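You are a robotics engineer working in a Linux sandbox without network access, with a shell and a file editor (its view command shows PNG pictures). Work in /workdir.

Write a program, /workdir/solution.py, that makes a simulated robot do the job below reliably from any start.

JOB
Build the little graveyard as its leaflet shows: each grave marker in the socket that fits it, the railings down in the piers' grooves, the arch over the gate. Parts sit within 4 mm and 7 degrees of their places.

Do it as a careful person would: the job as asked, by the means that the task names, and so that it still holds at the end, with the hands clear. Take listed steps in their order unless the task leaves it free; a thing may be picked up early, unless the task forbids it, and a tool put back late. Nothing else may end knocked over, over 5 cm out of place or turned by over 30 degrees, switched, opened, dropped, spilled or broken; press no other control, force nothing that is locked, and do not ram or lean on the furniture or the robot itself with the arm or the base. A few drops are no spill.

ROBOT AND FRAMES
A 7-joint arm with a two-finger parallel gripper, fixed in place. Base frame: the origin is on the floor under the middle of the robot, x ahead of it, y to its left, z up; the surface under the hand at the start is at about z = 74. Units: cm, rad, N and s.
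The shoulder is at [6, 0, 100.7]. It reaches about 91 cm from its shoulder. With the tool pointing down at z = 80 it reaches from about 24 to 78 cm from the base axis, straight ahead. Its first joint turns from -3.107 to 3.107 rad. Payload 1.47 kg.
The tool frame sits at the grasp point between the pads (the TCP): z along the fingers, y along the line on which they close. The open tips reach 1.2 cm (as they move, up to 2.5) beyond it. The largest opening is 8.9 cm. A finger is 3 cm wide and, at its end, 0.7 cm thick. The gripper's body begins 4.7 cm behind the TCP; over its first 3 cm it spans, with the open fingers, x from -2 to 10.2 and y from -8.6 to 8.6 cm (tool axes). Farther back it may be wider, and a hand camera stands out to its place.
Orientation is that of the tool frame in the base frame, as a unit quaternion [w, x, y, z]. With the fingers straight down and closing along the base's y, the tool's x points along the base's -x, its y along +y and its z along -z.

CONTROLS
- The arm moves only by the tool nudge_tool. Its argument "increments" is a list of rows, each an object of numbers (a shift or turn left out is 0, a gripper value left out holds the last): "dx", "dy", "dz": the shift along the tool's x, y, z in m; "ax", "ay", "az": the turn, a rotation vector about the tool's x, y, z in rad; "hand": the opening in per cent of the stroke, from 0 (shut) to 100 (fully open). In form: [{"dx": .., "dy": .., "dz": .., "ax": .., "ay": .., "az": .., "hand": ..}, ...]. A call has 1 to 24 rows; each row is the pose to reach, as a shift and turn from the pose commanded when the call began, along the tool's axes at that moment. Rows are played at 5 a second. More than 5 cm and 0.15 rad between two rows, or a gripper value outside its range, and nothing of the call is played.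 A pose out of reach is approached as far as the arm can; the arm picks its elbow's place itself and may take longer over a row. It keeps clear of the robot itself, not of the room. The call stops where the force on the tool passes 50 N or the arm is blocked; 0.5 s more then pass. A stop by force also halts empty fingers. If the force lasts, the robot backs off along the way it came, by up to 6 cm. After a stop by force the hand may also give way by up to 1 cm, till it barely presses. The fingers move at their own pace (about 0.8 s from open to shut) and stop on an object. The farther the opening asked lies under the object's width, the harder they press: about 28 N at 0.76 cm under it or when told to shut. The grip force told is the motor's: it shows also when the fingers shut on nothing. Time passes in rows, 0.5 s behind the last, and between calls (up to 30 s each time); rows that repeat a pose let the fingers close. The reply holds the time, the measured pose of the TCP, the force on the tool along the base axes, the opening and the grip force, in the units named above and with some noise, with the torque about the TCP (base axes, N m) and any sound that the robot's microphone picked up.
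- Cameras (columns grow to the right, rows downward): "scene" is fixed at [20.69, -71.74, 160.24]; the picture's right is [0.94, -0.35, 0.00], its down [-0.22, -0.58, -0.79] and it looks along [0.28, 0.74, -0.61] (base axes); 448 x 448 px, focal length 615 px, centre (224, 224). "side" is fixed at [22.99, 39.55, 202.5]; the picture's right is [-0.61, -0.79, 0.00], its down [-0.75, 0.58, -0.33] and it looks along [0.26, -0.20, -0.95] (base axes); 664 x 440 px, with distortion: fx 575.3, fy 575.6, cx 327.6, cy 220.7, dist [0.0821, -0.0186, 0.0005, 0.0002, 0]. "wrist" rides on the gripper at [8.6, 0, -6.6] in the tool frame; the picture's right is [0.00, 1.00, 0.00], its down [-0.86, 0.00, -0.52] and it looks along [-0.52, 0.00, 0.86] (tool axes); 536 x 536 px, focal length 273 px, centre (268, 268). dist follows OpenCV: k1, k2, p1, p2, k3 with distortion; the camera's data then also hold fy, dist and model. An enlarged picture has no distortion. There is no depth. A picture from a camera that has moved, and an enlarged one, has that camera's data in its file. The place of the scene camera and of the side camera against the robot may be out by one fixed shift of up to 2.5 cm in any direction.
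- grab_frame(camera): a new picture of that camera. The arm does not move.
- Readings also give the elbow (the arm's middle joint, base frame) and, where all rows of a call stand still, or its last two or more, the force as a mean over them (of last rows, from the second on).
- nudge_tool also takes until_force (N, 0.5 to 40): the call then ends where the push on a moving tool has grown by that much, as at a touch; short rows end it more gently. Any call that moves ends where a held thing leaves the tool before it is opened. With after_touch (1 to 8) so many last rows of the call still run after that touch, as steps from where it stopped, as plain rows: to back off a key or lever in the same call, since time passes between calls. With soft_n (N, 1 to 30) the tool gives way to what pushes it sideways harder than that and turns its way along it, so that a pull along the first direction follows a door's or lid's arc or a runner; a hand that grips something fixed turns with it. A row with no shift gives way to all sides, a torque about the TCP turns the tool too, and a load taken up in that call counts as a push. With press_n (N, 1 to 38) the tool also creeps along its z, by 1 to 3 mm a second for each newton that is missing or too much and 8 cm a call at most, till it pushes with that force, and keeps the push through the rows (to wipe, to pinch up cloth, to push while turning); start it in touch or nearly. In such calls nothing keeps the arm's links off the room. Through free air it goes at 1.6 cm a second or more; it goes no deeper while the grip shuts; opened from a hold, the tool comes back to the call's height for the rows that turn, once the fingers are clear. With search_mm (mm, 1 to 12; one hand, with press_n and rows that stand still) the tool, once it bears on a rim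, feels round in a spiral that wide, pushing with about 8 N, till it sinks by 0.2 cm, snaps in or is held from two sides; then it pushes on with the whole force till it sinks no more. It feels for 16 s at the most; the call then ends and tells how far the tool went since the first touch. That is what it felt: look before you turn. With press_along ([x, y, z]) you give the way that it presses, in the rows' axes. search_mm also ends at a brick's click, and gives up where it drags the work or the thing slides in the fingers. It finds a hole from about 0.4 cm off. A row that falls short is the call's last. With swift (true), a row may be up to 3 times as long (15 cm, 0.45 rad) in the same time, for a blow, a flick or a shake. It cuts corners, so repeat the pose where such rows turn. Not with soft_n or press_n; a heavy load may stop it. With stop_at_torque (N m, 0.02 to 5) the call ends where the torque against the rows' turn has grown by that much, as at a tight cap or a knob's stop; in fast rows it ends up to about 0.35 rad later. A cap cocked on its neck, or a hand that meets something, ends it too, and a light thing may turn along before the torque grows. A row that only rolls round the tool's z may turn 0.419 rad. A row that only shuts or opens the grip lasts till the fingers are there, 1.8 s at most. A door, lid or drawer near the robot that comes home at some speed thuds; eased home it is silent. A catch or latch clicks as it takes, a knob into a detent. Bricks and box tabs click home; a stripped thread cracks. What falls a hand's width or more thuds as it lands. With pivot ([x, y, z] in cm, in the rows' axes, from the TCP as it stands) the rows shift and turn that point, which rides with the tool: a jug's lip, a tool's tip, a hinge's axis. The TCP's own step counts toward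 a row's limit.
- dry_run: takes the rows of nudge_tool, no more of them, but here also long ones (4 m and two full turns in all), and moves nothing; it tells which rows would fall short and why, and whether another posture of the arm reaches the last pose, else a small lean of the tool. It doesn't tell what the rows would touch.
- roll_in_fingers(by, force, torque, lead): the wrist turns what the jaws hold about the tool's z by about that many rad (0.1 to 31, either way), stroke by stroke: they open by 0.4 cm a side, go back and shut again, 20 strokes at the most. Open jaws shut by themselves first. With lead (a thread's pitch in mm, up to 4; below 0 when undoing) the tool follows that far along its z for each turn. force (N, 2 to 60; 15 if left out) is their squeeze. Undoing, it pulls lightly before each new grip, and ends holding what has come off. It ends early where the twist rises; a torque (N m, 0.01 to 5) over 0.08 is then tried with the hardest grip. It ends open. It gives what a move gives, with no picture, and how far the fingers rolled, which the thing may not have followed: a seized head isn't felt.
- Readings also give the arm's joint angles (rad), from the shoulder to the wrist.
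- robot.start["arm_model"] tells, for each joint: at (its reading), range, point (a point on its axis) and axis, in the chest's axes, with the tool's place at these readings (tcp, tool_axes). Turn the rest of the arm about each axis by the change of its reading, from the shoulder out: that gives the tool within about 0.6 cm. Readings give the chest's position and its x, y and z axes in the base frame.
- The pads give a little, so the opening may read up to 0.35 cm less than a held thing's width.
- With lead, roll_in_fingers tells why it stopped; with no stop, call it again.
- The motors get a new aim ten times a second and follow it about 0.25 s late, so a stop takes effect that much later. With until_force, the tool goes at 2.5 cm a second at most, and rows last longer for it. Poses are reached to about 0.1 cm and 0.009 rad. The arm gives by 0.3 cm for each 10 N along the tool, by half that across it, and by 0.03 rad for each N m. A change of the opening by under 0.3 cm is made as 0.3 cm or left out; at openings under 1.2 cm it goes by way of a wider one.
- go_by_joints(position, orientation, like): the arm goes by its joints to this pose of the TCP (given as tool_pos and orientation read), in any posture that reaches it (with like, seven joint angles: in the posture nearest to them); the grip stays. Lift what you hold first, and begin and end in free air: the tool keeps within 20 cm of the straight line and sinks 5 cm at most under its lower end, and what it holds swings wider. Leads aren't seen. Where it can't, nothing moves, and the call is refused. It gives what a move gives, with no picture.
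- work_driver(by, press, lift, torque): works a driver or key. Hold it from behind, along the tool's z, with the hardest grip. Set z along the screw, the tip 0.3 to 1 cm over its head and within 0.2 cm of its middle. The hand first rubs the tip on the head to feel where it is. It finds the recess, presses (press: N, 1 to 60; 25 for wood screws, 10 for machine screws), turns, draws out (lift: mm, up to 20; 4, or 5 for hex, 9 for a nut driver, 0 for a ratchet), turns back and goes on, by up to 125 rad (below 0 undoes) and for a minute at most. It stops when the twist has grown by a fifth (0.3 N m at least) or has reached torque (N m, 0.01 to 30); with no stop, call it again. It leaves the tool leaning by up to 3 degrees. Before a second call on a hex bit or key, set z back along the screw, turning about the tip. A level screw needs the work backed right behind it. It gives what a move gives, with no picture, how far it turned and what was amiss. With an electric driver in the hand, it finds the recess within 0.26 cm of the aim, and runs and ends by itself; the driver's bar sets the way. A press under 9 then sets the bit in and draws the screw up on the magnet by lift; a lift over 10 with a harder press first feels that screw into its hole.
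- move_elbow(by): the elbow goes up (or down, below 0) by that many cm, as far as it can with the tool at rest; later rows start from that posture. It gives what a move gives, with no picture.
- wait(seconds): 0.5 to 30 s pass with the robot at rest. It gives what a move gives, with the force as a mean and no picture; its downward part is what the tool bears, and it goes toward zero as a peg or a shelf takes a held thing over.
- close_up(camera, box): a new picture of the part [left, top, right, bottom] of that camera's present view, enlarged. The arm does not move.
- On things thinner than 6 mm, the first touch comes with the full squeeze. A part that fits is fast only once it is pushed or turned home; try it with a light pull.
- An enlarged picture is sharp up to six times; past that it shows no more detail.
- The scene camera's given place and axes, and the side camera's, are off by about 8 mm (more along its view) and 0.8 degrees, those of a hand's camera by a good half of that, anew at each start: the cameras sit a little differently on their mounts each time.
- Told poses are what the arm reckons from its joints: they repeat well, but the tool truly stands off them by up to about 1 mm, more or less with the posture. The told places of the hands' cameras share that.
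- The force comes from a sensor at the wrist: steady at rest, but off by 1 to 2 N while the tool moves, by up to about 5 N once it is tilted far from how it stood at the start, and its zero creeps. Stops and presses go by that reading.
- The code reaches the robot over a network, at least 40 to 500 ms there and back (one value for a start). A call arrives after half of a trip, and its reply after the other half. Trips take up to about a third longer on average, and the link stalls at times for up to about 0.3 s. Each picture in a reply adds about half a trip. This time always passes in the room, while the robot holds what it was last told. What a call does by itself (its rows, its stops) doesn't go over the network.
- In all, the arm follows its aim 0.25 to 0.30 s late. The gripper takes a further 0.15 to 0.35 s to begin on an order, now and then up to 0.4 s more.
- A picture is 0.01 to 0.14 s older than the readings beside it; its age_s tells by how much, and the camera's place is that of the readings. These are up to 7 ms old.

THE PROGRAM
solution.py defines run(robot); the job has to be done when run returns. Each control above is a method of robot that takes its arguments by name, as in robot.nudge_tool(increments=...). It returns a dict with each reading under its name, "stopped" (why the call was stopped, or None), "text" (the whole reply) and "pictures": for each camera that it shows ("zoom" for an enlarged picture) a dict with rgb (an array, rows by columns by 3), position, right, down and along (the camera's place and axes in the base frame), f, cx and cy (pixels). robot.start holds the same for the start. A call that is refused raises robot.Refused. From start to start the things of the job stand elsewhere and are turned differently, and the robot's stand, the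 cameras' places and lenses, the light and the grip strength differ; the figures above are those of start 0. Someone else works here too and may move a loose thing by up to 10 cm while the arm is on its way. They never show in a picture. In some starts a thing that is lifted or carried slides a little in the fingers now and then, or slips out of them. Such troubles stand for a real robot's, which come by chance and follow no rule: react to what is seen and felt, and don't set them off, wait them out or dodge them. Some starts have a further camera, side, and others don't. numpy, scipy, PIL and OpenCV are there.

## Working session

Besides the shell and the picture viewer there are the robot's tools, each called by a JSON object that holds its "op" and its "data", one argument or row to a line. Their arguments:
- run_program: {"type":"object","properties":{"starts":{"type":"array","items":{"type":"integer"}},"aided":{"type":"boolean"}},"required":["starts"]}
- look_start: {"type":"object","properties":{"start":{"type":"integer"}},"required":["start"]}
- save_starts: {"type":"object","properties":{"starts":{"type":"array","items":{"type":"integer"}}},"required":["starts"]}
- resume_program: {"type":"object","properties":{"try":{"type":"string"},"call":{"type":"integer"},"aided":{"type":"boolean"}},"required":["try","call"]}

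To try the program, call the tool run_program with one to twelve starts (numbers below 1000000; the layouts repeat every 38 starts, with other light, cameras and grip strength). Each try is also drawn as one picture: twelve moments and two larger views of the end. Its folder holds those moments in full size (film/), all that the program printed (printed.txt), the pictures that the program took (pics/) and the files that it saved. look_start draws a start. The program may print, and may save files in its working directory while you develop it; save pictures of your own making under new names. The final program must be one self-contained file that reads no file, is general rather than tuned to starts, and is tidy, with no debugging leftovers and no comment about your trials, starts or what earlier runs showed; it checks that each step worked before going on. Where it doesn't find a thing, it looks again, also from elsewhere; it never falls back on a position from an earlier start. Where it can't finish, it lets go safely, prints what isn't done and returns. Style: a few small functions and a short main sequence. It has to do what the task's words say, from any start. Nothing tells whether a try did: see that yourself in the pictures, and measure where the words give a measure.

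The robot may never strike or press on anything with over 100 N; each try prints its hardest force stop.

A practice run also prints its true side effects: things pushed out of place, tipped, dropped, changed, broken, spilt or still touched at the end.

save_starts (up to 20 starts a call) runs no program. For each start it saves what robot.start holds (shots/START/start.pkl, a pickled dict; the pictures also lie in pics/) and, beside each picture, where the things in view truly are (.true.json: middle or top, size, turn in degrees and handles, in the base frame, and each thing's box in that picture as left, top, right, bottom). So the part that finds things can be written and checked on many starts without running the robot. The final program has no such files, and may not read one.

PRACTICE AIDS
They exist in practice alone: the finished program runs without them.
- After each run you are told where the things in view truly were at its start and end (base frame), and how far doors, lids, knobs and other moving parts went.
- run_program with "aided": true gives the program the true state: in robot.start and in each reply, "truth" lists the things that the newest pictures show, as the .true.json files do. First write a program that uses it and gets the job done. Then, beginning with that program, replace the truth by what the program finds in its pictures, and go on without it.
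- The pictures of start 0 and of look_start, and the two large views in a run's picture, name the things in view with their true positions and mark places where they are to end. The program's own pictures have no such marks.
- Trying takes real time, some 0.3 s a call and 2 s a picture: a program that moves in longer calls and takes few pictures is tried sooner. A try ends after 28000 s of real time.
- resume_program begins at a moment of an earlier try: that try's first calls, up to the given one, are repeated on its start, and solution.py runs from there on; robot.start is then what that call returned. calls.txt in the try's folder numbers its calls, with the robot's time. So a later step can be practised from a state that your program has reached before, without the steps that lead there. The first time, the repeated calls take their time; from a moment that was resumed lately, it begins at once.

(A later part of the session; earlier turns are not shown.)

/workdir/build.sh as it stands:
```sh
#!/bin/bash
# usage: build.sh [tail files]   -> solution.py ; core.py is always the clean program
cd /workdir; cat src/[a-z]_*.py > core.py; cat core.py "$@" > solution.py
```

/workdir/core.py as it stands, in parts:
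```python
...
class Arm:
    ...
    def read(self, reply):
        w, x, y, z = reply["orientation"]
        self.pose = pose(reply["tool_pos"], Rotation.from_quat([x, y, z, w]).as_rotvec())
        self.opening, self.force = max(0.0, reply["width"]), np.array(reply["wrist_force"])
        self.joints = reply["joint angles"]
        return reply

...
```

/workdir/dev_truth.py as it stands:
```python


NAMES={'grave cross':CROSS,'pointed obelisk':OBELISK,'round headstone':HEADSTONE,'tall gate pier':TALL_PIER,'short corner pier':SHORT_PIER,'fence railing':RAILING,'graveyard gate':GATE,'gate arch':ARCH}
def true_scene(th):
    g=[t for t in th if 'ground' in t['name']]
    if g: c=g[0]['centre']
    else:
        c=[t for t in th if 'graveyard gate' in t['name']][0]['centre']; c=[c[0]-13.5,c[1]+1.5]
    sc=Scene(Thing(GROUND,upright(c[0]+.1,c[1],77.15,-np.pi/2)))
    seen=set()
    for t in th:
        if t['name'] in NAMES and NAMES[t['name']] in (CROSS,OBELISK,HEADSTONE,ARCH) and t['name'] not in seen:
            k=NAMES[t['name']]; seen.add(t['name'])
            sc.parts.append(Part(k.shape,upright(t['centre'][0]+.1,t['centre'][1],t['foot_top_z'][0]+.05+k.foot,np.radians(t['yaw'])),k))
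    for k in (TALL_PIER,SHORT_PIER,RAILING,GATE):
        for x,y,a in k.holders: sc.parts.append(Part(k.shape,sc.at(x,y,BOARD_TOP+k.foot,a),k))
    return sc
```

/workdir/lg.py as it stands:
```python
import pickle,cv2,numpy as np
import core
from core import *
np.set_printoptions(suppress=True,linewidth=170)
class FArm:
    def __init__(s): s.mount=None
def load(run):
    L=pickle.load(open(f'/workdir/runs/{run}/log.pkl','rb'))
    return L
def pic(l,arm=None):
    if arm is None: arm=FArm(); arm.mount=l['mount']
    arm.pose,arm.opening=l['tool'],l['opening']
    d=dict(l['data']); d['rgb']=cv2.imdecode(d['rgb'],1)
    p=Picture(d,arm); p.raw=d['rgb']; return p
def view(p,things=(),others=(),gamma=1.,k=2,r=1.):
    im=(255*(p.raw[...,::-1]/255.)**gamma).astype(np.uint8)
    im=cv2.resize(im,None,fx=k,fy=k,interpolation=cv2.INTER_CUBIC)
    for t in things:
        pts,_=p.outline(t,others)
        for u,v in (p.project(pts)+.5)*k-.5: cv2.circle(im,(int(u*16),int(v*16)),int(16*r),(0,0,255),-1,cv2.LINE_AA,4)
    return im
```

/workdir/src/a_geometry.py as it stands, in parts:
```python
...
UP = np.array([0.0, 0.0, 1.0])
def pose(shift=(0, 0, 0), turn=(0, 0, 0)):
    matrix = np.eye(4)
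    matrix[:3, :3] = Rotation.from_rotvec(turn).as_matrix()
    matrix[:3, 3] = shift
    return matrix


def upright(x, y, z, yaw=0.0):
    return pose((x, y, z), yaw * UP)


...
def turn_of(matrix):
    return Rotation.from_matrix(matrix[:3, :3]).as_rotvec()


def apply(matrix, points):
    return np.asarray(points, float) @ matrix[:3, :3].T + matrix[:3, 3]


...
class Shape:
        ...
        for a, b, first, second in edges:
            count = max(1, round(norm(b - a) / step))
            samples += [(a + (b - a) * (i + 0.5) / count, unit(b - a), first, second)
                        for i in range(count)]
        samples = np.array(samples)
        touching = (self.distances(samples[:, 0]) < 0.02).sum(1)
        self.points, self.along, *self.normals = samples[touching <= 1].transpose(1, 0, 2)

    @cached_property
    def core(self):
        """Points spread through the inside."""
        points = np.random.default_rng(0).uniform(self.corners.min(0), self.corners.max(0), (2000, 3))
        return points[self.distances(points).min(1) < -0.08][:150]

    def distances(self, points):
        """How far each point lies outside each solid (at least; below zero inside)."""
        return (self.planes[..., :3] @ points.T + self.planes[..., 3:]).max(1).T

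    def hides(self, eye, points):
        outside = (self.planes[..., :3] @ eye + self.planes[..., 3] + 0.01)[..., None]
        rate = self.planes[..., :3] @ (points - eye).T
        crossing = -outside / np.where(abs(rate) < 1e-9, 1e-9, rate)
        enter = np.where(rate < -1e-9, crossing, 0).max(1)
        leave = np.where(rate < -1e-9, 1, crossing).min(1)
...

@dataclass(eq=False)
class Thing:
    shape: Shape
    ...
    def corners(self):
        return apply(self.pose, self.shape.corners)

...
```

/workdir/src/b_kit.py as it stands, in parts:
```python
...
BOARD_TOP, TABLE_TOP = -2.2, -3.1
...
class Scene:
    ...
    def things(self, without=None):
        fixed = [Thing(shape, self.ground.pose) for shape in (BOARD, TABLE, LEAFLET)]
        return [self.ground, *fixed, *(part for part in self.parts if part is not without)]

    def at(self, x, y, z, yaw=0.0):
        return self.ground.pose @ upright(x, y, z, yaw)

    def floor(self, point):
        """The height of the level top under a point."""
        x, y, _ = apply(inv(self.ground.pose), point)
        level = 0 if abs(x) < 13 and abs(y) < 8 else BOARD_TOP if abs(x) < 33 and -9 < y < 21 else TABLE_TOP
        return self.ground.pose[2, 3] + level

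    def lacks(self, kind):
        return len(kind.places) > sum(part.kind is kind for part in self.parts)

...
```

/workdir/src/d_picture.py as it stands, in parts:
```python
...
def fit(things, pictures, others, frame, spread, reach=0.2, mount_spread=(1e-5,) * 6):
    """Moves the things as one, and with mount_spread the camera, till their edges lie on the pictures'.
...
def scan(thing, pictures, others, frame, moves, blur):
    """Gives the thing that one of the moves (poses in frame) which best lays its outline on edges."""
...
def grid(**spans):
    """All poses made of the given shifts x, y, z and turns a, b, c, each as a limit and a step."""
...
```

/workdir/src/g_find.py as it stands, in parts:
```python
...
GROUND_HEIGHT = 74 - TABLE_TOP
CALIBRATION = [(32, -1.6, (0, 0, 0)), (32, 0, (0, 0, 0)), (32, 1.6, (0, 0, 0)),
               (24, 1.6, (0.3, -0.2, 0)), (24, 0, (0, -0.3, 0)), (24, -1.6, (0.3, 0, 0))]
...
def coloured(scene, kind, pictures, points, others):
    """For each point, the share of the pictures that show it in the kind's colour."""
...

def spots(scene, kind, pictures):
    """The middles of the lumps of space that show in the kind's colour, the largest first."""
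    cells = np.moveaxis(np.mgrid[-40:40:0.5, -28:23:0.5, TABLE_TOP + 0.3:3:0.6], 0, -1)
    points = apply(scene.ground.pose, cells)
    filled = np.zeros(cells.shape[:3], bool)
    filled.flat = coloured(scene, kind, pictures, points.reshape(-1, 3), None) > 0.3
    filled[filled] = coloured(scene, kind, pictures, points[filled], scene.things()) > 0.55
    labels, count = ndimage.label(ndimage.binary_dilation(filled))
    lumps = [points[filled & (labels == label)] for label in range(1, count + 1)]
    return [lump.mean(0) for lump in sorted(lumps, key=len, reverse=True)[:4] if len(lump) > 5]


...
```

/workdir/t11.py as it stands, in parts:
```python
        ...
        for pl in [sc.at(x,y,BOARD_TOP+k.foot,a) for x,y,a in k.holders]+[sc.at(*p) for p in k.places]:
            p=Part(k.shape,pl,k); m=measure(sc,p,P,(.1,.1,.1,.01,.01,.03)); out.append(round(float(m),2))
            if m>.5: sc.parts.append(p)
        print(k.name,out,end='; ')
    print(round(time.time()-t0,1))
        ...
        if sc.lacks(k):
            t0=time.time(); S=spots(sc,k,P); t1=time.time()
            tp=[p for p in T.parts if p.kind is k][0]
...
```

```bash
cd /workdir; python - <<'E'
s=open('src/a_geometry.py').read()
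a=s.index('    @cached_property'); b=s.index('    def distances')
s=s[:a]+'''    @cached_property
    def probes(self):
        """Two sets of points: spread through the inside, and just outside."""
        points = np.random.default_rng(0).uniform(self.corners.min(0) - 1, self.corners.max(0) + 1, (4000, 3))
        depth = self.distances(points).min(1)
        return np.array([points[depth < -0.08][:60], points[(depth > 0.5) & (depth < 1)][:60]])

'''+s[b:]
open('src/a_geometry.py','w').write(s)
s=open('src/g_find.py').read()
s=s[:s.index('def spots')]+'''def colour_field(scene, kind, pictures):
    """For each cell of the space over the table, how much it shows in the kind's colour."""
    points = apply(scene.ground.pose, CORNER + CELL * np.indices(CELLS).reshape(3, -1).T)
    field = coloured(scene, kind, pictures, points, None)
    likely = field > 0.3
    field[likely] = coloured(scene, kind, pictures, points[likely], scene.things())
    return field.reshape(CELLS)


def resting_poses(kind, slopes):
    """Yields the poses in which a part rests at the origin, standing or lying, on those slopes."""
    for side, slope in product((-UP, *kind.sides), slopes):
        lie = pose(turn=slope) @ pose(turn=Rotation.align_vectors([-UP], [side])[0].as_rotvec())
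        lie = pose((*-apply(lie, kind.shape.centre)[:2], -apply(lie, kind.shape.corners)[:, 2].min())) @ lie
        for yaw in np.arange(0, 2 * np.pi / (kind.symmetry if side[2] == -1 else 1) - 0.01, np.pi / 12):
            yield upright(0, 0, 0, yaw) @ lie


def guesses(scene, kind, field, slopes):
    """The parts that best fill the cells of their colour and leave those round them empty."""
    cells = np.argwhere(ndimage.maximum_filter(field.max(2), 3) > 0.6)
    spots = CORNER[:2] + CELL * cells
    spots = np.c_[spots, floor_at(*spots.T)]
    found = []
    for lie in resting_poses(kind, slopes):
        index = (spots[:, None, None] + apply(lie, kind.shape.probes) - CORNER) / CELL
        inside, outside = ndimage.map_coordinates(field, index.T, order=0).mean(1)
        best = np.argsort(outside - inside)[:20]
        found += [((inside - outside)[i], scene.at(*spots[i]) @ lie) for i in best]
    kept = []
    for contrast, place in sorted(found, key=lambda entry: -entry[0]):
        guess = Part(kind.shape, place, kind)
        if contrast > 0.2 and len(kept) < 8 and all(abs(guess.corners - other.corners).max() > 1.5 for other in kept):
            kept.append(guess)
            guess.c=contrast
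    return kept


def measure(scene, part, pictures, spread):
    """Fits a part to the pictures; tells from 0 to 1 how well its outline and its colour show."""
    others = scene.things(part)
    share = fit([part], pictures, others, pose(part.centre), spread, 0.2)
    inside, outside = [coloured(scene, part.kind, pictures, points, others).mean()
                       for points in apply(part.pose, part.shape.probes)]
    part.dbg=np.round([share,inside,outside],2)
    return share * min(1.0, (inside - outside) / 0.35)


def refine(scene, guess, pictures):
    others = scene.things()
    scan(guess, pictures, others, pose(guess.centre), grid(x=(0.8, 0.2), y=(0.8, 0.2), c=(0.3, 0.06)), 0.12)
    return measure(scene, guess, pictures, (0.3, 0.3, 0.1, 0.02, 0.02, 0.1))


'''
s=s.replace('''CALIBRATION =''','''CORNER, CELL, CELLS = np.array([-42, -28, TABLE_TOP + 0.2]), 0.4, (210, 128, 26)
CALIBRATION =''')
open('src/g_find.py','w').write(s)
s=open('src/b_kit.py').read()
a=s.index('    def floor(self'); b=s.index('    def lacks')
s=s[:a]+s[b:]
s=s.replace('''@dataclass(eq=False)
class Part''','''def floor_at(x, y):
    """The height of the level top at places given in the ground's frame."""
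    return np.select([(abs(x) < 13) & (abs(y) < 8), (abs(x) < 33) & (abs(y - 6) < 15)], [0, BOARD_TOP], TABLE_TOP)


@dataclass(eq=False)
class Part''')
open('src/b_kit.py','w').write(s)
s=open('t11.py').read()
s=s[:s.index("            t0=time.time(); S=")]+'''            t0=time.time(); F=colour_field(sc,k,P); t1=time.time(); G=guesses(sc,k,F,[(0,0,0)]); t2=time.time()
            tp=[p for p in T.parts if p.kind is k][0]
            R=[(refine(sc,g,P),g) for g in G]
            print('  ',k.name,' '.join(f'{p.c:.2f}>{m:.2f}@{norm((p.centre-tp.centre)[:2]):.1f}' for m,p in R),end=' ')
            m,p=max(R,key=lambda e:e[0]); sc.parts.append(p)
            d=inv(tp.pose)@p.pose; print(p.dbg,'err',d[:3,3].round(2),np.degrees(turn_of(d)).round(),'t',round(t1-t0,1),round(t2-t1,1),round(time.time()-t2,1))
'''
s=s.replace("out.append(round(float(m),2))","out+=[p.dbg.tolist()] if m>.1 else []").replace("print(k.name,out,end='; ')","print(k.name,out,end='; ') if out and s in (3,12) else 0")
open('t11.py','w').write(s)
E
./build.sh; export OMP_NUM_THREADS=1; (python t11.py 3 7 9 12 15 > o1.txt 2>&1 &  python t11.py 19 21 24 27 30 > o2.txt 2>&1; wait); cat o1.txt o2.txt
```

```text
-- 3 [-0.17 -0.49  4.81]
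tall pier [[0.74, 0.77, 0.26], [0.81, 0.81, 0.29]]; short pier [[0.73, 0.81, 0.27], [0.76, 0.79, 0.21]]; railing [[0.63, 0.65, 0.07], [0.65, 0.69, 0.07]]; gate [[0.71, 0.73, 0.15]]; 3.3
Traceback (most recent call last):
  File "/workdir/t11.py", line 19, in <module>
    t0=time.time(); F=colour_field(sc,k,P); t1=time.time(); G=guesses(sc,k,F,[(0,0,0)]); t2=time.time()
                                                              ~~~~~~~^^^^^^^^^^^^^^^^^^
  File "/workdir/core.py", line 850, in guesses
    inside, outside = ndimage.map_coordinates(field, index.T, order=0).mean(1)
    ^^^^^^^^^^^^^^^
ValueError: too many values to unpack (expected 2)
-- 19 [-0.19 -0.47  4.62]
3.4
Traceback (most recent call last):
  File "/workdir/t11.py", line 19, in <module>
    t0=time.time(); F=colour_field(sc,k,P); t1=time.time(); G=guesses(sc,k,F,[(0,0,0)]); t2=time.time()
                                                              ~~~~~~~^^^^^^^^^^^^^^^^^^
  File "/workdir/core.py", line 850, in guesses
    inside, outside = ndimage.map_coordinates(field, index.T, order=0).mean(1)
    ^^^^^^^^^^^^^^^
ValueError: too many values to unpack (expected 2)
```

```bash
cd /workdir; sed -i 's/ndimage.map_coordinates(field, index.T, order=0).mean(1)/ndimage.map_coordinates(field, index.T, order=0).mean(0)/' src/g_find.py
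./build.sh; export OMP_NUM_THREADS=1; (python t11.py 3 7 9 12 15 > o1.txt 2>&1 &  python t11.py 19 21 24 27 30 > o2.txt 2>&1; wait); cat o1.txt o2.txt
```

```text
-- 3 [-0.17 -0.49  4.81]
tall pier [[0.74, 0.77, 0.26], [0.81, 0.81, 0.29]]; short pier [[0.73, 0.81, 0.27], [0.76, 0.79, 0.21]]; railing [[0.63, 0.65, 0.07], [0.65, 0.69, 0.07]]; gate [[0.71, 0.73, 0.15]]; 4.3
   cross 0.54>0.76@0.1 0.54>0.76@0.1 0.53>0.35@0.0 0.47>0.37@0.1 0.43>0.06@54.8 0.43>0.05@54.4 0.43>0.12@53.9 0.43>0.30@0.1 [0.76 0.76 0.23] err [-0.09 -0.01 -0.06] [-0. -0. -0.] t 1.2 1.2 2.0
   obelisk 0.68>0.68@0.1 0.63>0.68@0.1 0.54>0.68@0.1 0.45>0.68@0.1 0.40>0.19@2.9 0.39>0.20@2.8 0.36>0.19@2.8 0.36>0.12@3.2 [0.68 0.89 0.2 ] err [ 0.03 -0.11 -0.05] [-0. -0. 59.] t 0.9 0.0 2.0
   headstone 0.60>0.83@0.1 0.59>0.34@17.5 0.57>0.21@11.2 0.55>0.32@17.9 0.55>0.28@15.2 0.54>0.18@12.2 0.54>0.27@15.8 0.52>0.31@18.1 [0.83 0.82 0.24] err [-0.07  0.04 -0.06] [-0. -0. -0.] t 2.2 1.2 1.4
   arch 0.59>0.76@0.1 0.55>0.76@0.1 0.50>0.17@26.8 0.49>0.20@23.4 0.48>0.24@24.2 0.47>0.24@26.3 0.47>0.23@27.6 0.47>0.19@27.8 [0.76 0.88 0.21] err [ 0.09 -0.05 -0.05] [  0.   0. 180.] t 2.3 0.7 2.1
-- 7 [-0.15 -0.5   4.52]
4.1
   cross 0.42>0.75@0.1 0.40>0.34@0.2 0.39>0.75@0.1 0.38>0.10@58.9 0.37>0.08@58.2 0.37>0.69@0.1 0.36>0.12@58.7 0.36>0.10@59.1 [0.75 0.45 0.08] err [-0.09  0.09 -0.17] [-0. -0. -0.] t 1.1 0.9 1.8
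   obelisk 0.70>0.73@0.1 0.62>0.73@0.1 0.45>0.22@3.1 0.41>0.73@0.1 0.40>0.73@0.1 0.39>0.13@3.6 0.38>0.18@3.4 0.37>0.16@2.3 [0.73 0.89 0.21] err [-0.09  0.01 -0.13] [  0.   0. -60.] t 0.8 0.0 1.8
   headstone 0.59>0.37@13.9 0.59>0.83@0.1 0.57>0.34@13.9 0.55>0.27@9.7 0.54>0.36@14.3 0.53>0.35@12.0 0.52>0.41@11.1 0.51>0.26@12.0 [0.83 0.83 0.22] err [-0.12 -0.09 -0.18] [-0. -0. -0.] t 2.5 1.5 1.5
   arch 0.64>0.78@0.1 0.48>0.78@0.1 0.47>0.25@24.0 0.47>0.23@23.7 0.46>0.18@23.3 0.46>0.25@20.0 0.46>0.27@22.5 0.45>0.22@23.5 [0.78 0.87 0.2 ] err [-0.02 -0.1  -0.13] [ 0. -0. -0.] t 2.4 1.0 2.2
-- 9 [-0.19 -0.48  4.75]
4.1
   cross 0.57>0.75@0.1 0.55>0.75@0.1 0.53>0.34@0.1 0.49>0.34@0.1 0.39>0.08@37.1 0.37>0.75@0.1 0.36>0.07@37.0 0.33>0.08@50.2 [0.75 0.67 0.12] err [-0.04 -0.08 -0.09] [-0. -0.  1.] t 1.0 0.9 1.9
   obelisk 0.66>0.67@0.1 0.49>0.67@0.1 0.41>0.67@0.1 0.41>0.67@0.1 0.39>0.19@2.7 0.39>0.20@1.1 0.37>0.20@3.4 0.37>0.19@1.9 [0.67 0.89 0.17] err [-0.01 -0.13 -0.01] [ 0.  0. 61.] t 0.8 0.1 1.8
   headstone 0.62>0.77@0.1 0.59>0.21@21.2 0.57>0.22@16.0 0.56>0.32@19.3 0.56>0.29@28.9 0.56>0.33@26.0 0.56>0.39@27.9 0.53>0.35@27.9 [0.77 0.8  0.22] err [-0.04  0.05 -0.07] [-0. -0.  1.] t 2.7 1.1 1.6
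   arch 0.62>0.75@0.1 0.51>0.18@42.7 0.48>0.20@42.6 0.48>0.18@39.3 0.48>0.18@43.1 0.48>0.23@40.1 0.47>0.22@39.7 0.46>0.26@42.4 [0.75 0.92 0.25] err [-0.12 -0.02 -0.  ] [ 0. -0.  0.] t 2.6 0.7 2.0
-- 12 [-0.14 -0.51  4.82]
tall pier [[0.74, 0.78, 0.23], [0.76, 0.81, 0.29]]; short pier [[0.72, 0.8, 0.24], [0.76, 0.82, 0.2]]; railing [[0.58, 0.68, 0.07], [0.57, 0.71, 0.09]]; gate [[0.66, 0.68, 0.16]]; 4.3
   cross 0.56>0.72@0.1 0.51>0.34@0.2 0.50>0.34@0.3 0.40>0.10@27.6 0.39>0.07@26.8 0.38>-0.03@32.5 0.38>-0.21@32.0 0.38>0.35@0.1 [0.72 0.76 0.12] err [-0.11 -0.04 -0.19] [0. 0. 0.] t 1.1 1.2 1.7
   obelisk 0.66>0.65@0.1 0.52>0.65@0.1 0.44>0.66@0.1 0.44>0.65@0.1 0.41>0.20@3.2 0.39>0.19@3.3 0.37>0.18@3.1 0.37>0.18@1.1 [0.66 0.89 0.19] err [-0.1   0.02 -0.2 ] [ -0.   0. -60.] t 0.9 0.1 1.8
   headstone 0.63>0.71@0.0 0.61>0.30@25.0 0.56>0.29@22.4 0.56>0.20@20.6 0.55>0.71@0.0 0.55>0.34@24.4 0.54>0.21@20.0 0.53>0.24@22.7 [0.71 0.85 0.12] err [-0.04 -0.02  0.02] [-0.  2. -1.] t 2.8 1.3 1.5
   arch 0.64>0.72@0.1 0.61>0.72@0.1 0.50>0.25@32.8 0.50>0.20@36.4 0.48>0.19@31.9 0.46>0.26@32.6 0.46>0.25@33.8 0.45>0.18@35.5 [0.72 0.89 0.19] err [-0.01 -0.04 -0.17] [ 0.  0. -0.] t 3.0 0.8 2.0
-- 15 [-0.11 -0.49  4.85]
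3.8
   cross 0.64>0.79@0.1 0.58>0.79@0.1 0.54>0.39@0.2 0.52>0.40@0.1 0.44>0.42@0.1 0.43>0.10@37.5 0.40>0.12@38.7 0.40>0.15@37.7 [0.79 0.83 0.13] err [0.11 0.04 0.02] [   0.    0. -180.] t 1.0 1.2 1.9
   obelisk 0.64>0.67@0.1 0.58>0.67@0.1 0.51>0.67@0.1 0.43>0.26@3.4 0.42>0.67@0.1 0.41>0.19@3.0 0.37>0.18@3.4 0.36>0.20@3.3 [0.67 0.89 0.24] err [-0.13 -0.07  0.03] [-0.  0. -0.] t 0.9 0.0 1.7
   headstone 0.61>0.73@0.1 0.59>0.36@25.5 0.58>0.24@19.9 0.57>0.38@25.4 0.57>0.73@0.1 0.55>0.34@22.9 0.54>0.26@19.7 0.53>0.31@23.5 [0.73 0.83 0.16] err [-0.05 -0.13 -0.03] [0. 0. 0.] t 2.4 1.3 1.5
   arch 0.65>0.80@0.1 0.51>0.80@0.1 0.49>0.17@31.3 0.48>0.28@28.9 0.47>0.25@28.3 0.47>0.30@28.9 0.47>0.28@29.9 0.46>0.23@31.7 [0.8  0.88 0.19] err [0.11 0.07 0.05] [  0.   0. 180.] t 2.6 0.7 2.0
-- 19 [-0.19 -0.47  4.62]
4.4
   cross 0.49>0.75@0.1 0.44>0.15@60.6 0.42>0.31@0.4 0.42>0.22@0.3 0.41>0.35@1.1 0.39>0.06@58.5 0.38>0.06@58.4 0.38>0.11@61.3 [0.75 0.47 0.06] err [-2.41  0.06  0.63] [ 0. 77.  1.] t 1.1 1.1 2.0
   headstone 0.61>0.36@23.2 0.59>0.44@28.9 0.59>0.21@19.5 0.59>0.31@30.7 0.58>0.28@22.4 0.57>0.26@27.6 0.56>0.20@23.0 0.55>0.38@30.9 [0.44 0.85 0.26] err [ 28.22 -11.99   0.4 ] [-123.    7.  122.] t 2.3 1.1 1.6
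   arch 0.50>0.18@50.9 0.48>0.22@46.6 0.48>0.22@49.8 0.48>0.23@47.1 0.47>0.22@49.5 0.47>0.22@49.6 0.46>0.26@47.2 0.46>0.24@47.9 [0.26 0.74 0.35] err [-44.33  22.56   0.35] [-78.  66. -60.] t 2.0 0.8 2.0
-- 21 [-0.16 -0.48  4.6 ]
4.1
   cross 0.65>0.82@0.1 0.61>0.82@0.1 0.56>0.47@0.2 0.56>0.82@0.1 0.50>0.47@0.2 0.46>0.14@38.5 0.45>0.15@38.4 0.43>0.13@32.8 [0.82 0.81 0.13] err [ 0.04 -0.08 -0.06] [-1.  0. -0.] t 1.0 1.1 1.7
   obelisk 0.64>0.67@0.1 0.47>0.67@0.1 0.44>0.39@0.3 0.40>0.67@0.1 0.39>0.24@2.7 0.39>0.23@1.7 0.36>0.18@3.0 0.36>0.16@1.1 [0.67 0.88 0.23] err [-0.11 -0.07 -0.04] [-0. -0. -0.] t 0.9 0.0 1.7
   headstone 0.59>0.24@19.8 0.58>0.42@0.9 0.58>0.24@14.8 0.56>0.82@0.1 0.55>0.31@18.8 0.54>0.34@19.0 0.53>0.35@21.5 0.53>0.23@13.8 [0.82 0.82 0.28] err [ 0.06  0.09 -0.1 ] [  -0.    0. -180.] t 2.6 1.3 1.7
   arch 0.67>0.78@0.1 0.49>0.78@0.1 0.47>0.27@24.8 0.47>0.18@28.5 0.47>0.24@24.5 0.47>0.21@27.6 0.47>0.29@26.2 0.47>0.28@25.0 [0.78 0.89 0.19] err [ 0.09  0.07 -0.04] [  -0.    0. -179.] t 2.6 0.7 2.2
-- 24 [-0.2  -0.44  4.69]
4.4
   cross 0.50>0.68@0.1 0.48>0.38@0.1 0.48>0.36@0.1 0.45>0.35@0.0 0.36>0.68@0.1 0.34>0.68@0.1 0.30>0.13@2.1 0.30>0.37@0.2 [0.68 0.57 0.07] err [ 0.06  0.06 -0.2 ] [   0.    0. -179.] t 1.0 0.9 1.8
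   headstone 0.59>0.38@0.6 0.58>0.22@18.4 0.58>0.19@22.4 0.55>0.38@15.2 0.54>0.29@20.6 0.54>0.74@0.1 0.53>0.36@22.8 0.52>0.35@14.2 [0.74 0.79 0.24] err [-0.04 -0.05 -0.16] [ 0. -0. -1.] t 2.6 1.3 1.6
   arch 0.62>0.73@0.1 0.50>0.14@34.4 0.49>0.20@31.4 0.48>0.18@31.1 0.46>0.25@33.9 0.46>0.24@34.3 0.46>0.22@31.4 0.46>0.14@33.5 [0.73 0.89 0.17] err [-0.01  0.12 -0.22] [  -1.    0. -180.] t 2.7 0.7 2.1
-- 27 [-0.16 -0.47  4.65]
4.0
   cross 0.59>0.77@0.1 0.55>0.77@0.1 0.54>0.36@0.0 0.52>0.36@0.1 0.48>0.12@54.1 0.46>0.14@54.6 0.45>-0.07@54.5 0.43>0.04@54.5 [0.77 0.71 0.14] err [ 0.07  0.05 -0.09] [   0.    0. -180.] t 0.9 0.9 2.0
   obelisk 0.65>0.64@0.1 0.56>0.64@0.1 0.51>0.64@0.1 0.42>0.15@3.2 0.41>0.20@3.3 0.38>0.10@2.8 0.38>0.49@0.0 0.38>0.21@3.2 [0.64 0.89 0.2 ] err [ 0.08 -0.02 -0.08] [ -0.   0. 120.] t 0.8 0.1 1.7
   headstone 0.65>0.73@0.1 0.60>-0.00@15.3 0.59>0.17@16.5 0.58>0.23@19.0 0.54>0.26@16.7 0.54>0.01@15.2 0.53>0.39@0.5 0.53>0.32@17.9 [0.73 0.91 0.23] err [ 0.09  0.01 -0.06] [   0.    0. -179.] t 2.9 1.9 1.6
   arch 0.62>0.78@0.1 0.56>0.78@0.1 0.48>0.16@34.3 0.48>0.19@30.9 0.47>0.18@34.5 0.47>0.25@32.7 0.46>0.21@30.8 0.46>0.26@33.9 [0.78 0.89 0.25] err [ 0.05 -0.04 -0.01] [  -0.   -0. -180.] t 3.6 1.2 2.2
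-- 30 [-0.16 -0.5   4.59]
4.0
   cross 0.58>0.77@0.1 0.54>0.37@0.1 0.54>0.69@0.1 0.48>0.38@0.1 0.39>0.77@0.1 0.34>0.77@0.1 0.30>0.15@3.1 0.30>0.13@43.1 [0.77 0.75 0.1 ] err [-0.01  0.09 -0.26] [  0.  -0. 180.] t 0.9 0.8 2.0
   headstone 0.60>0.77@0.1 0.59>0.77@0.1 0.58>0.20@17.4 0.57>0.33@23.5 0.56>0.31@20.8 0.55>0.20@18.6 0.54>0.31@23.5 0.53>0.29@21.1 [0.77 0.84 0.22] err [-0.12  0.08 -0.2 ] [-0.  0. -0.] t 2.5 1.2 1.4
   arch 0.63>0.74@0.1 0.50>0.74@0.1 0.49>0.16@34.5 0.48>0.24@31.9 0.48>0.21@31.8 0.47>0.22@34.4 0.47>0.74@0.1 0.46>0.26@33.0 [0.74 0.9  0.23] err [ 0.03  0.1  -0.15] [  -0.   -0. -180.] t 2.6 0.7 2.4
```

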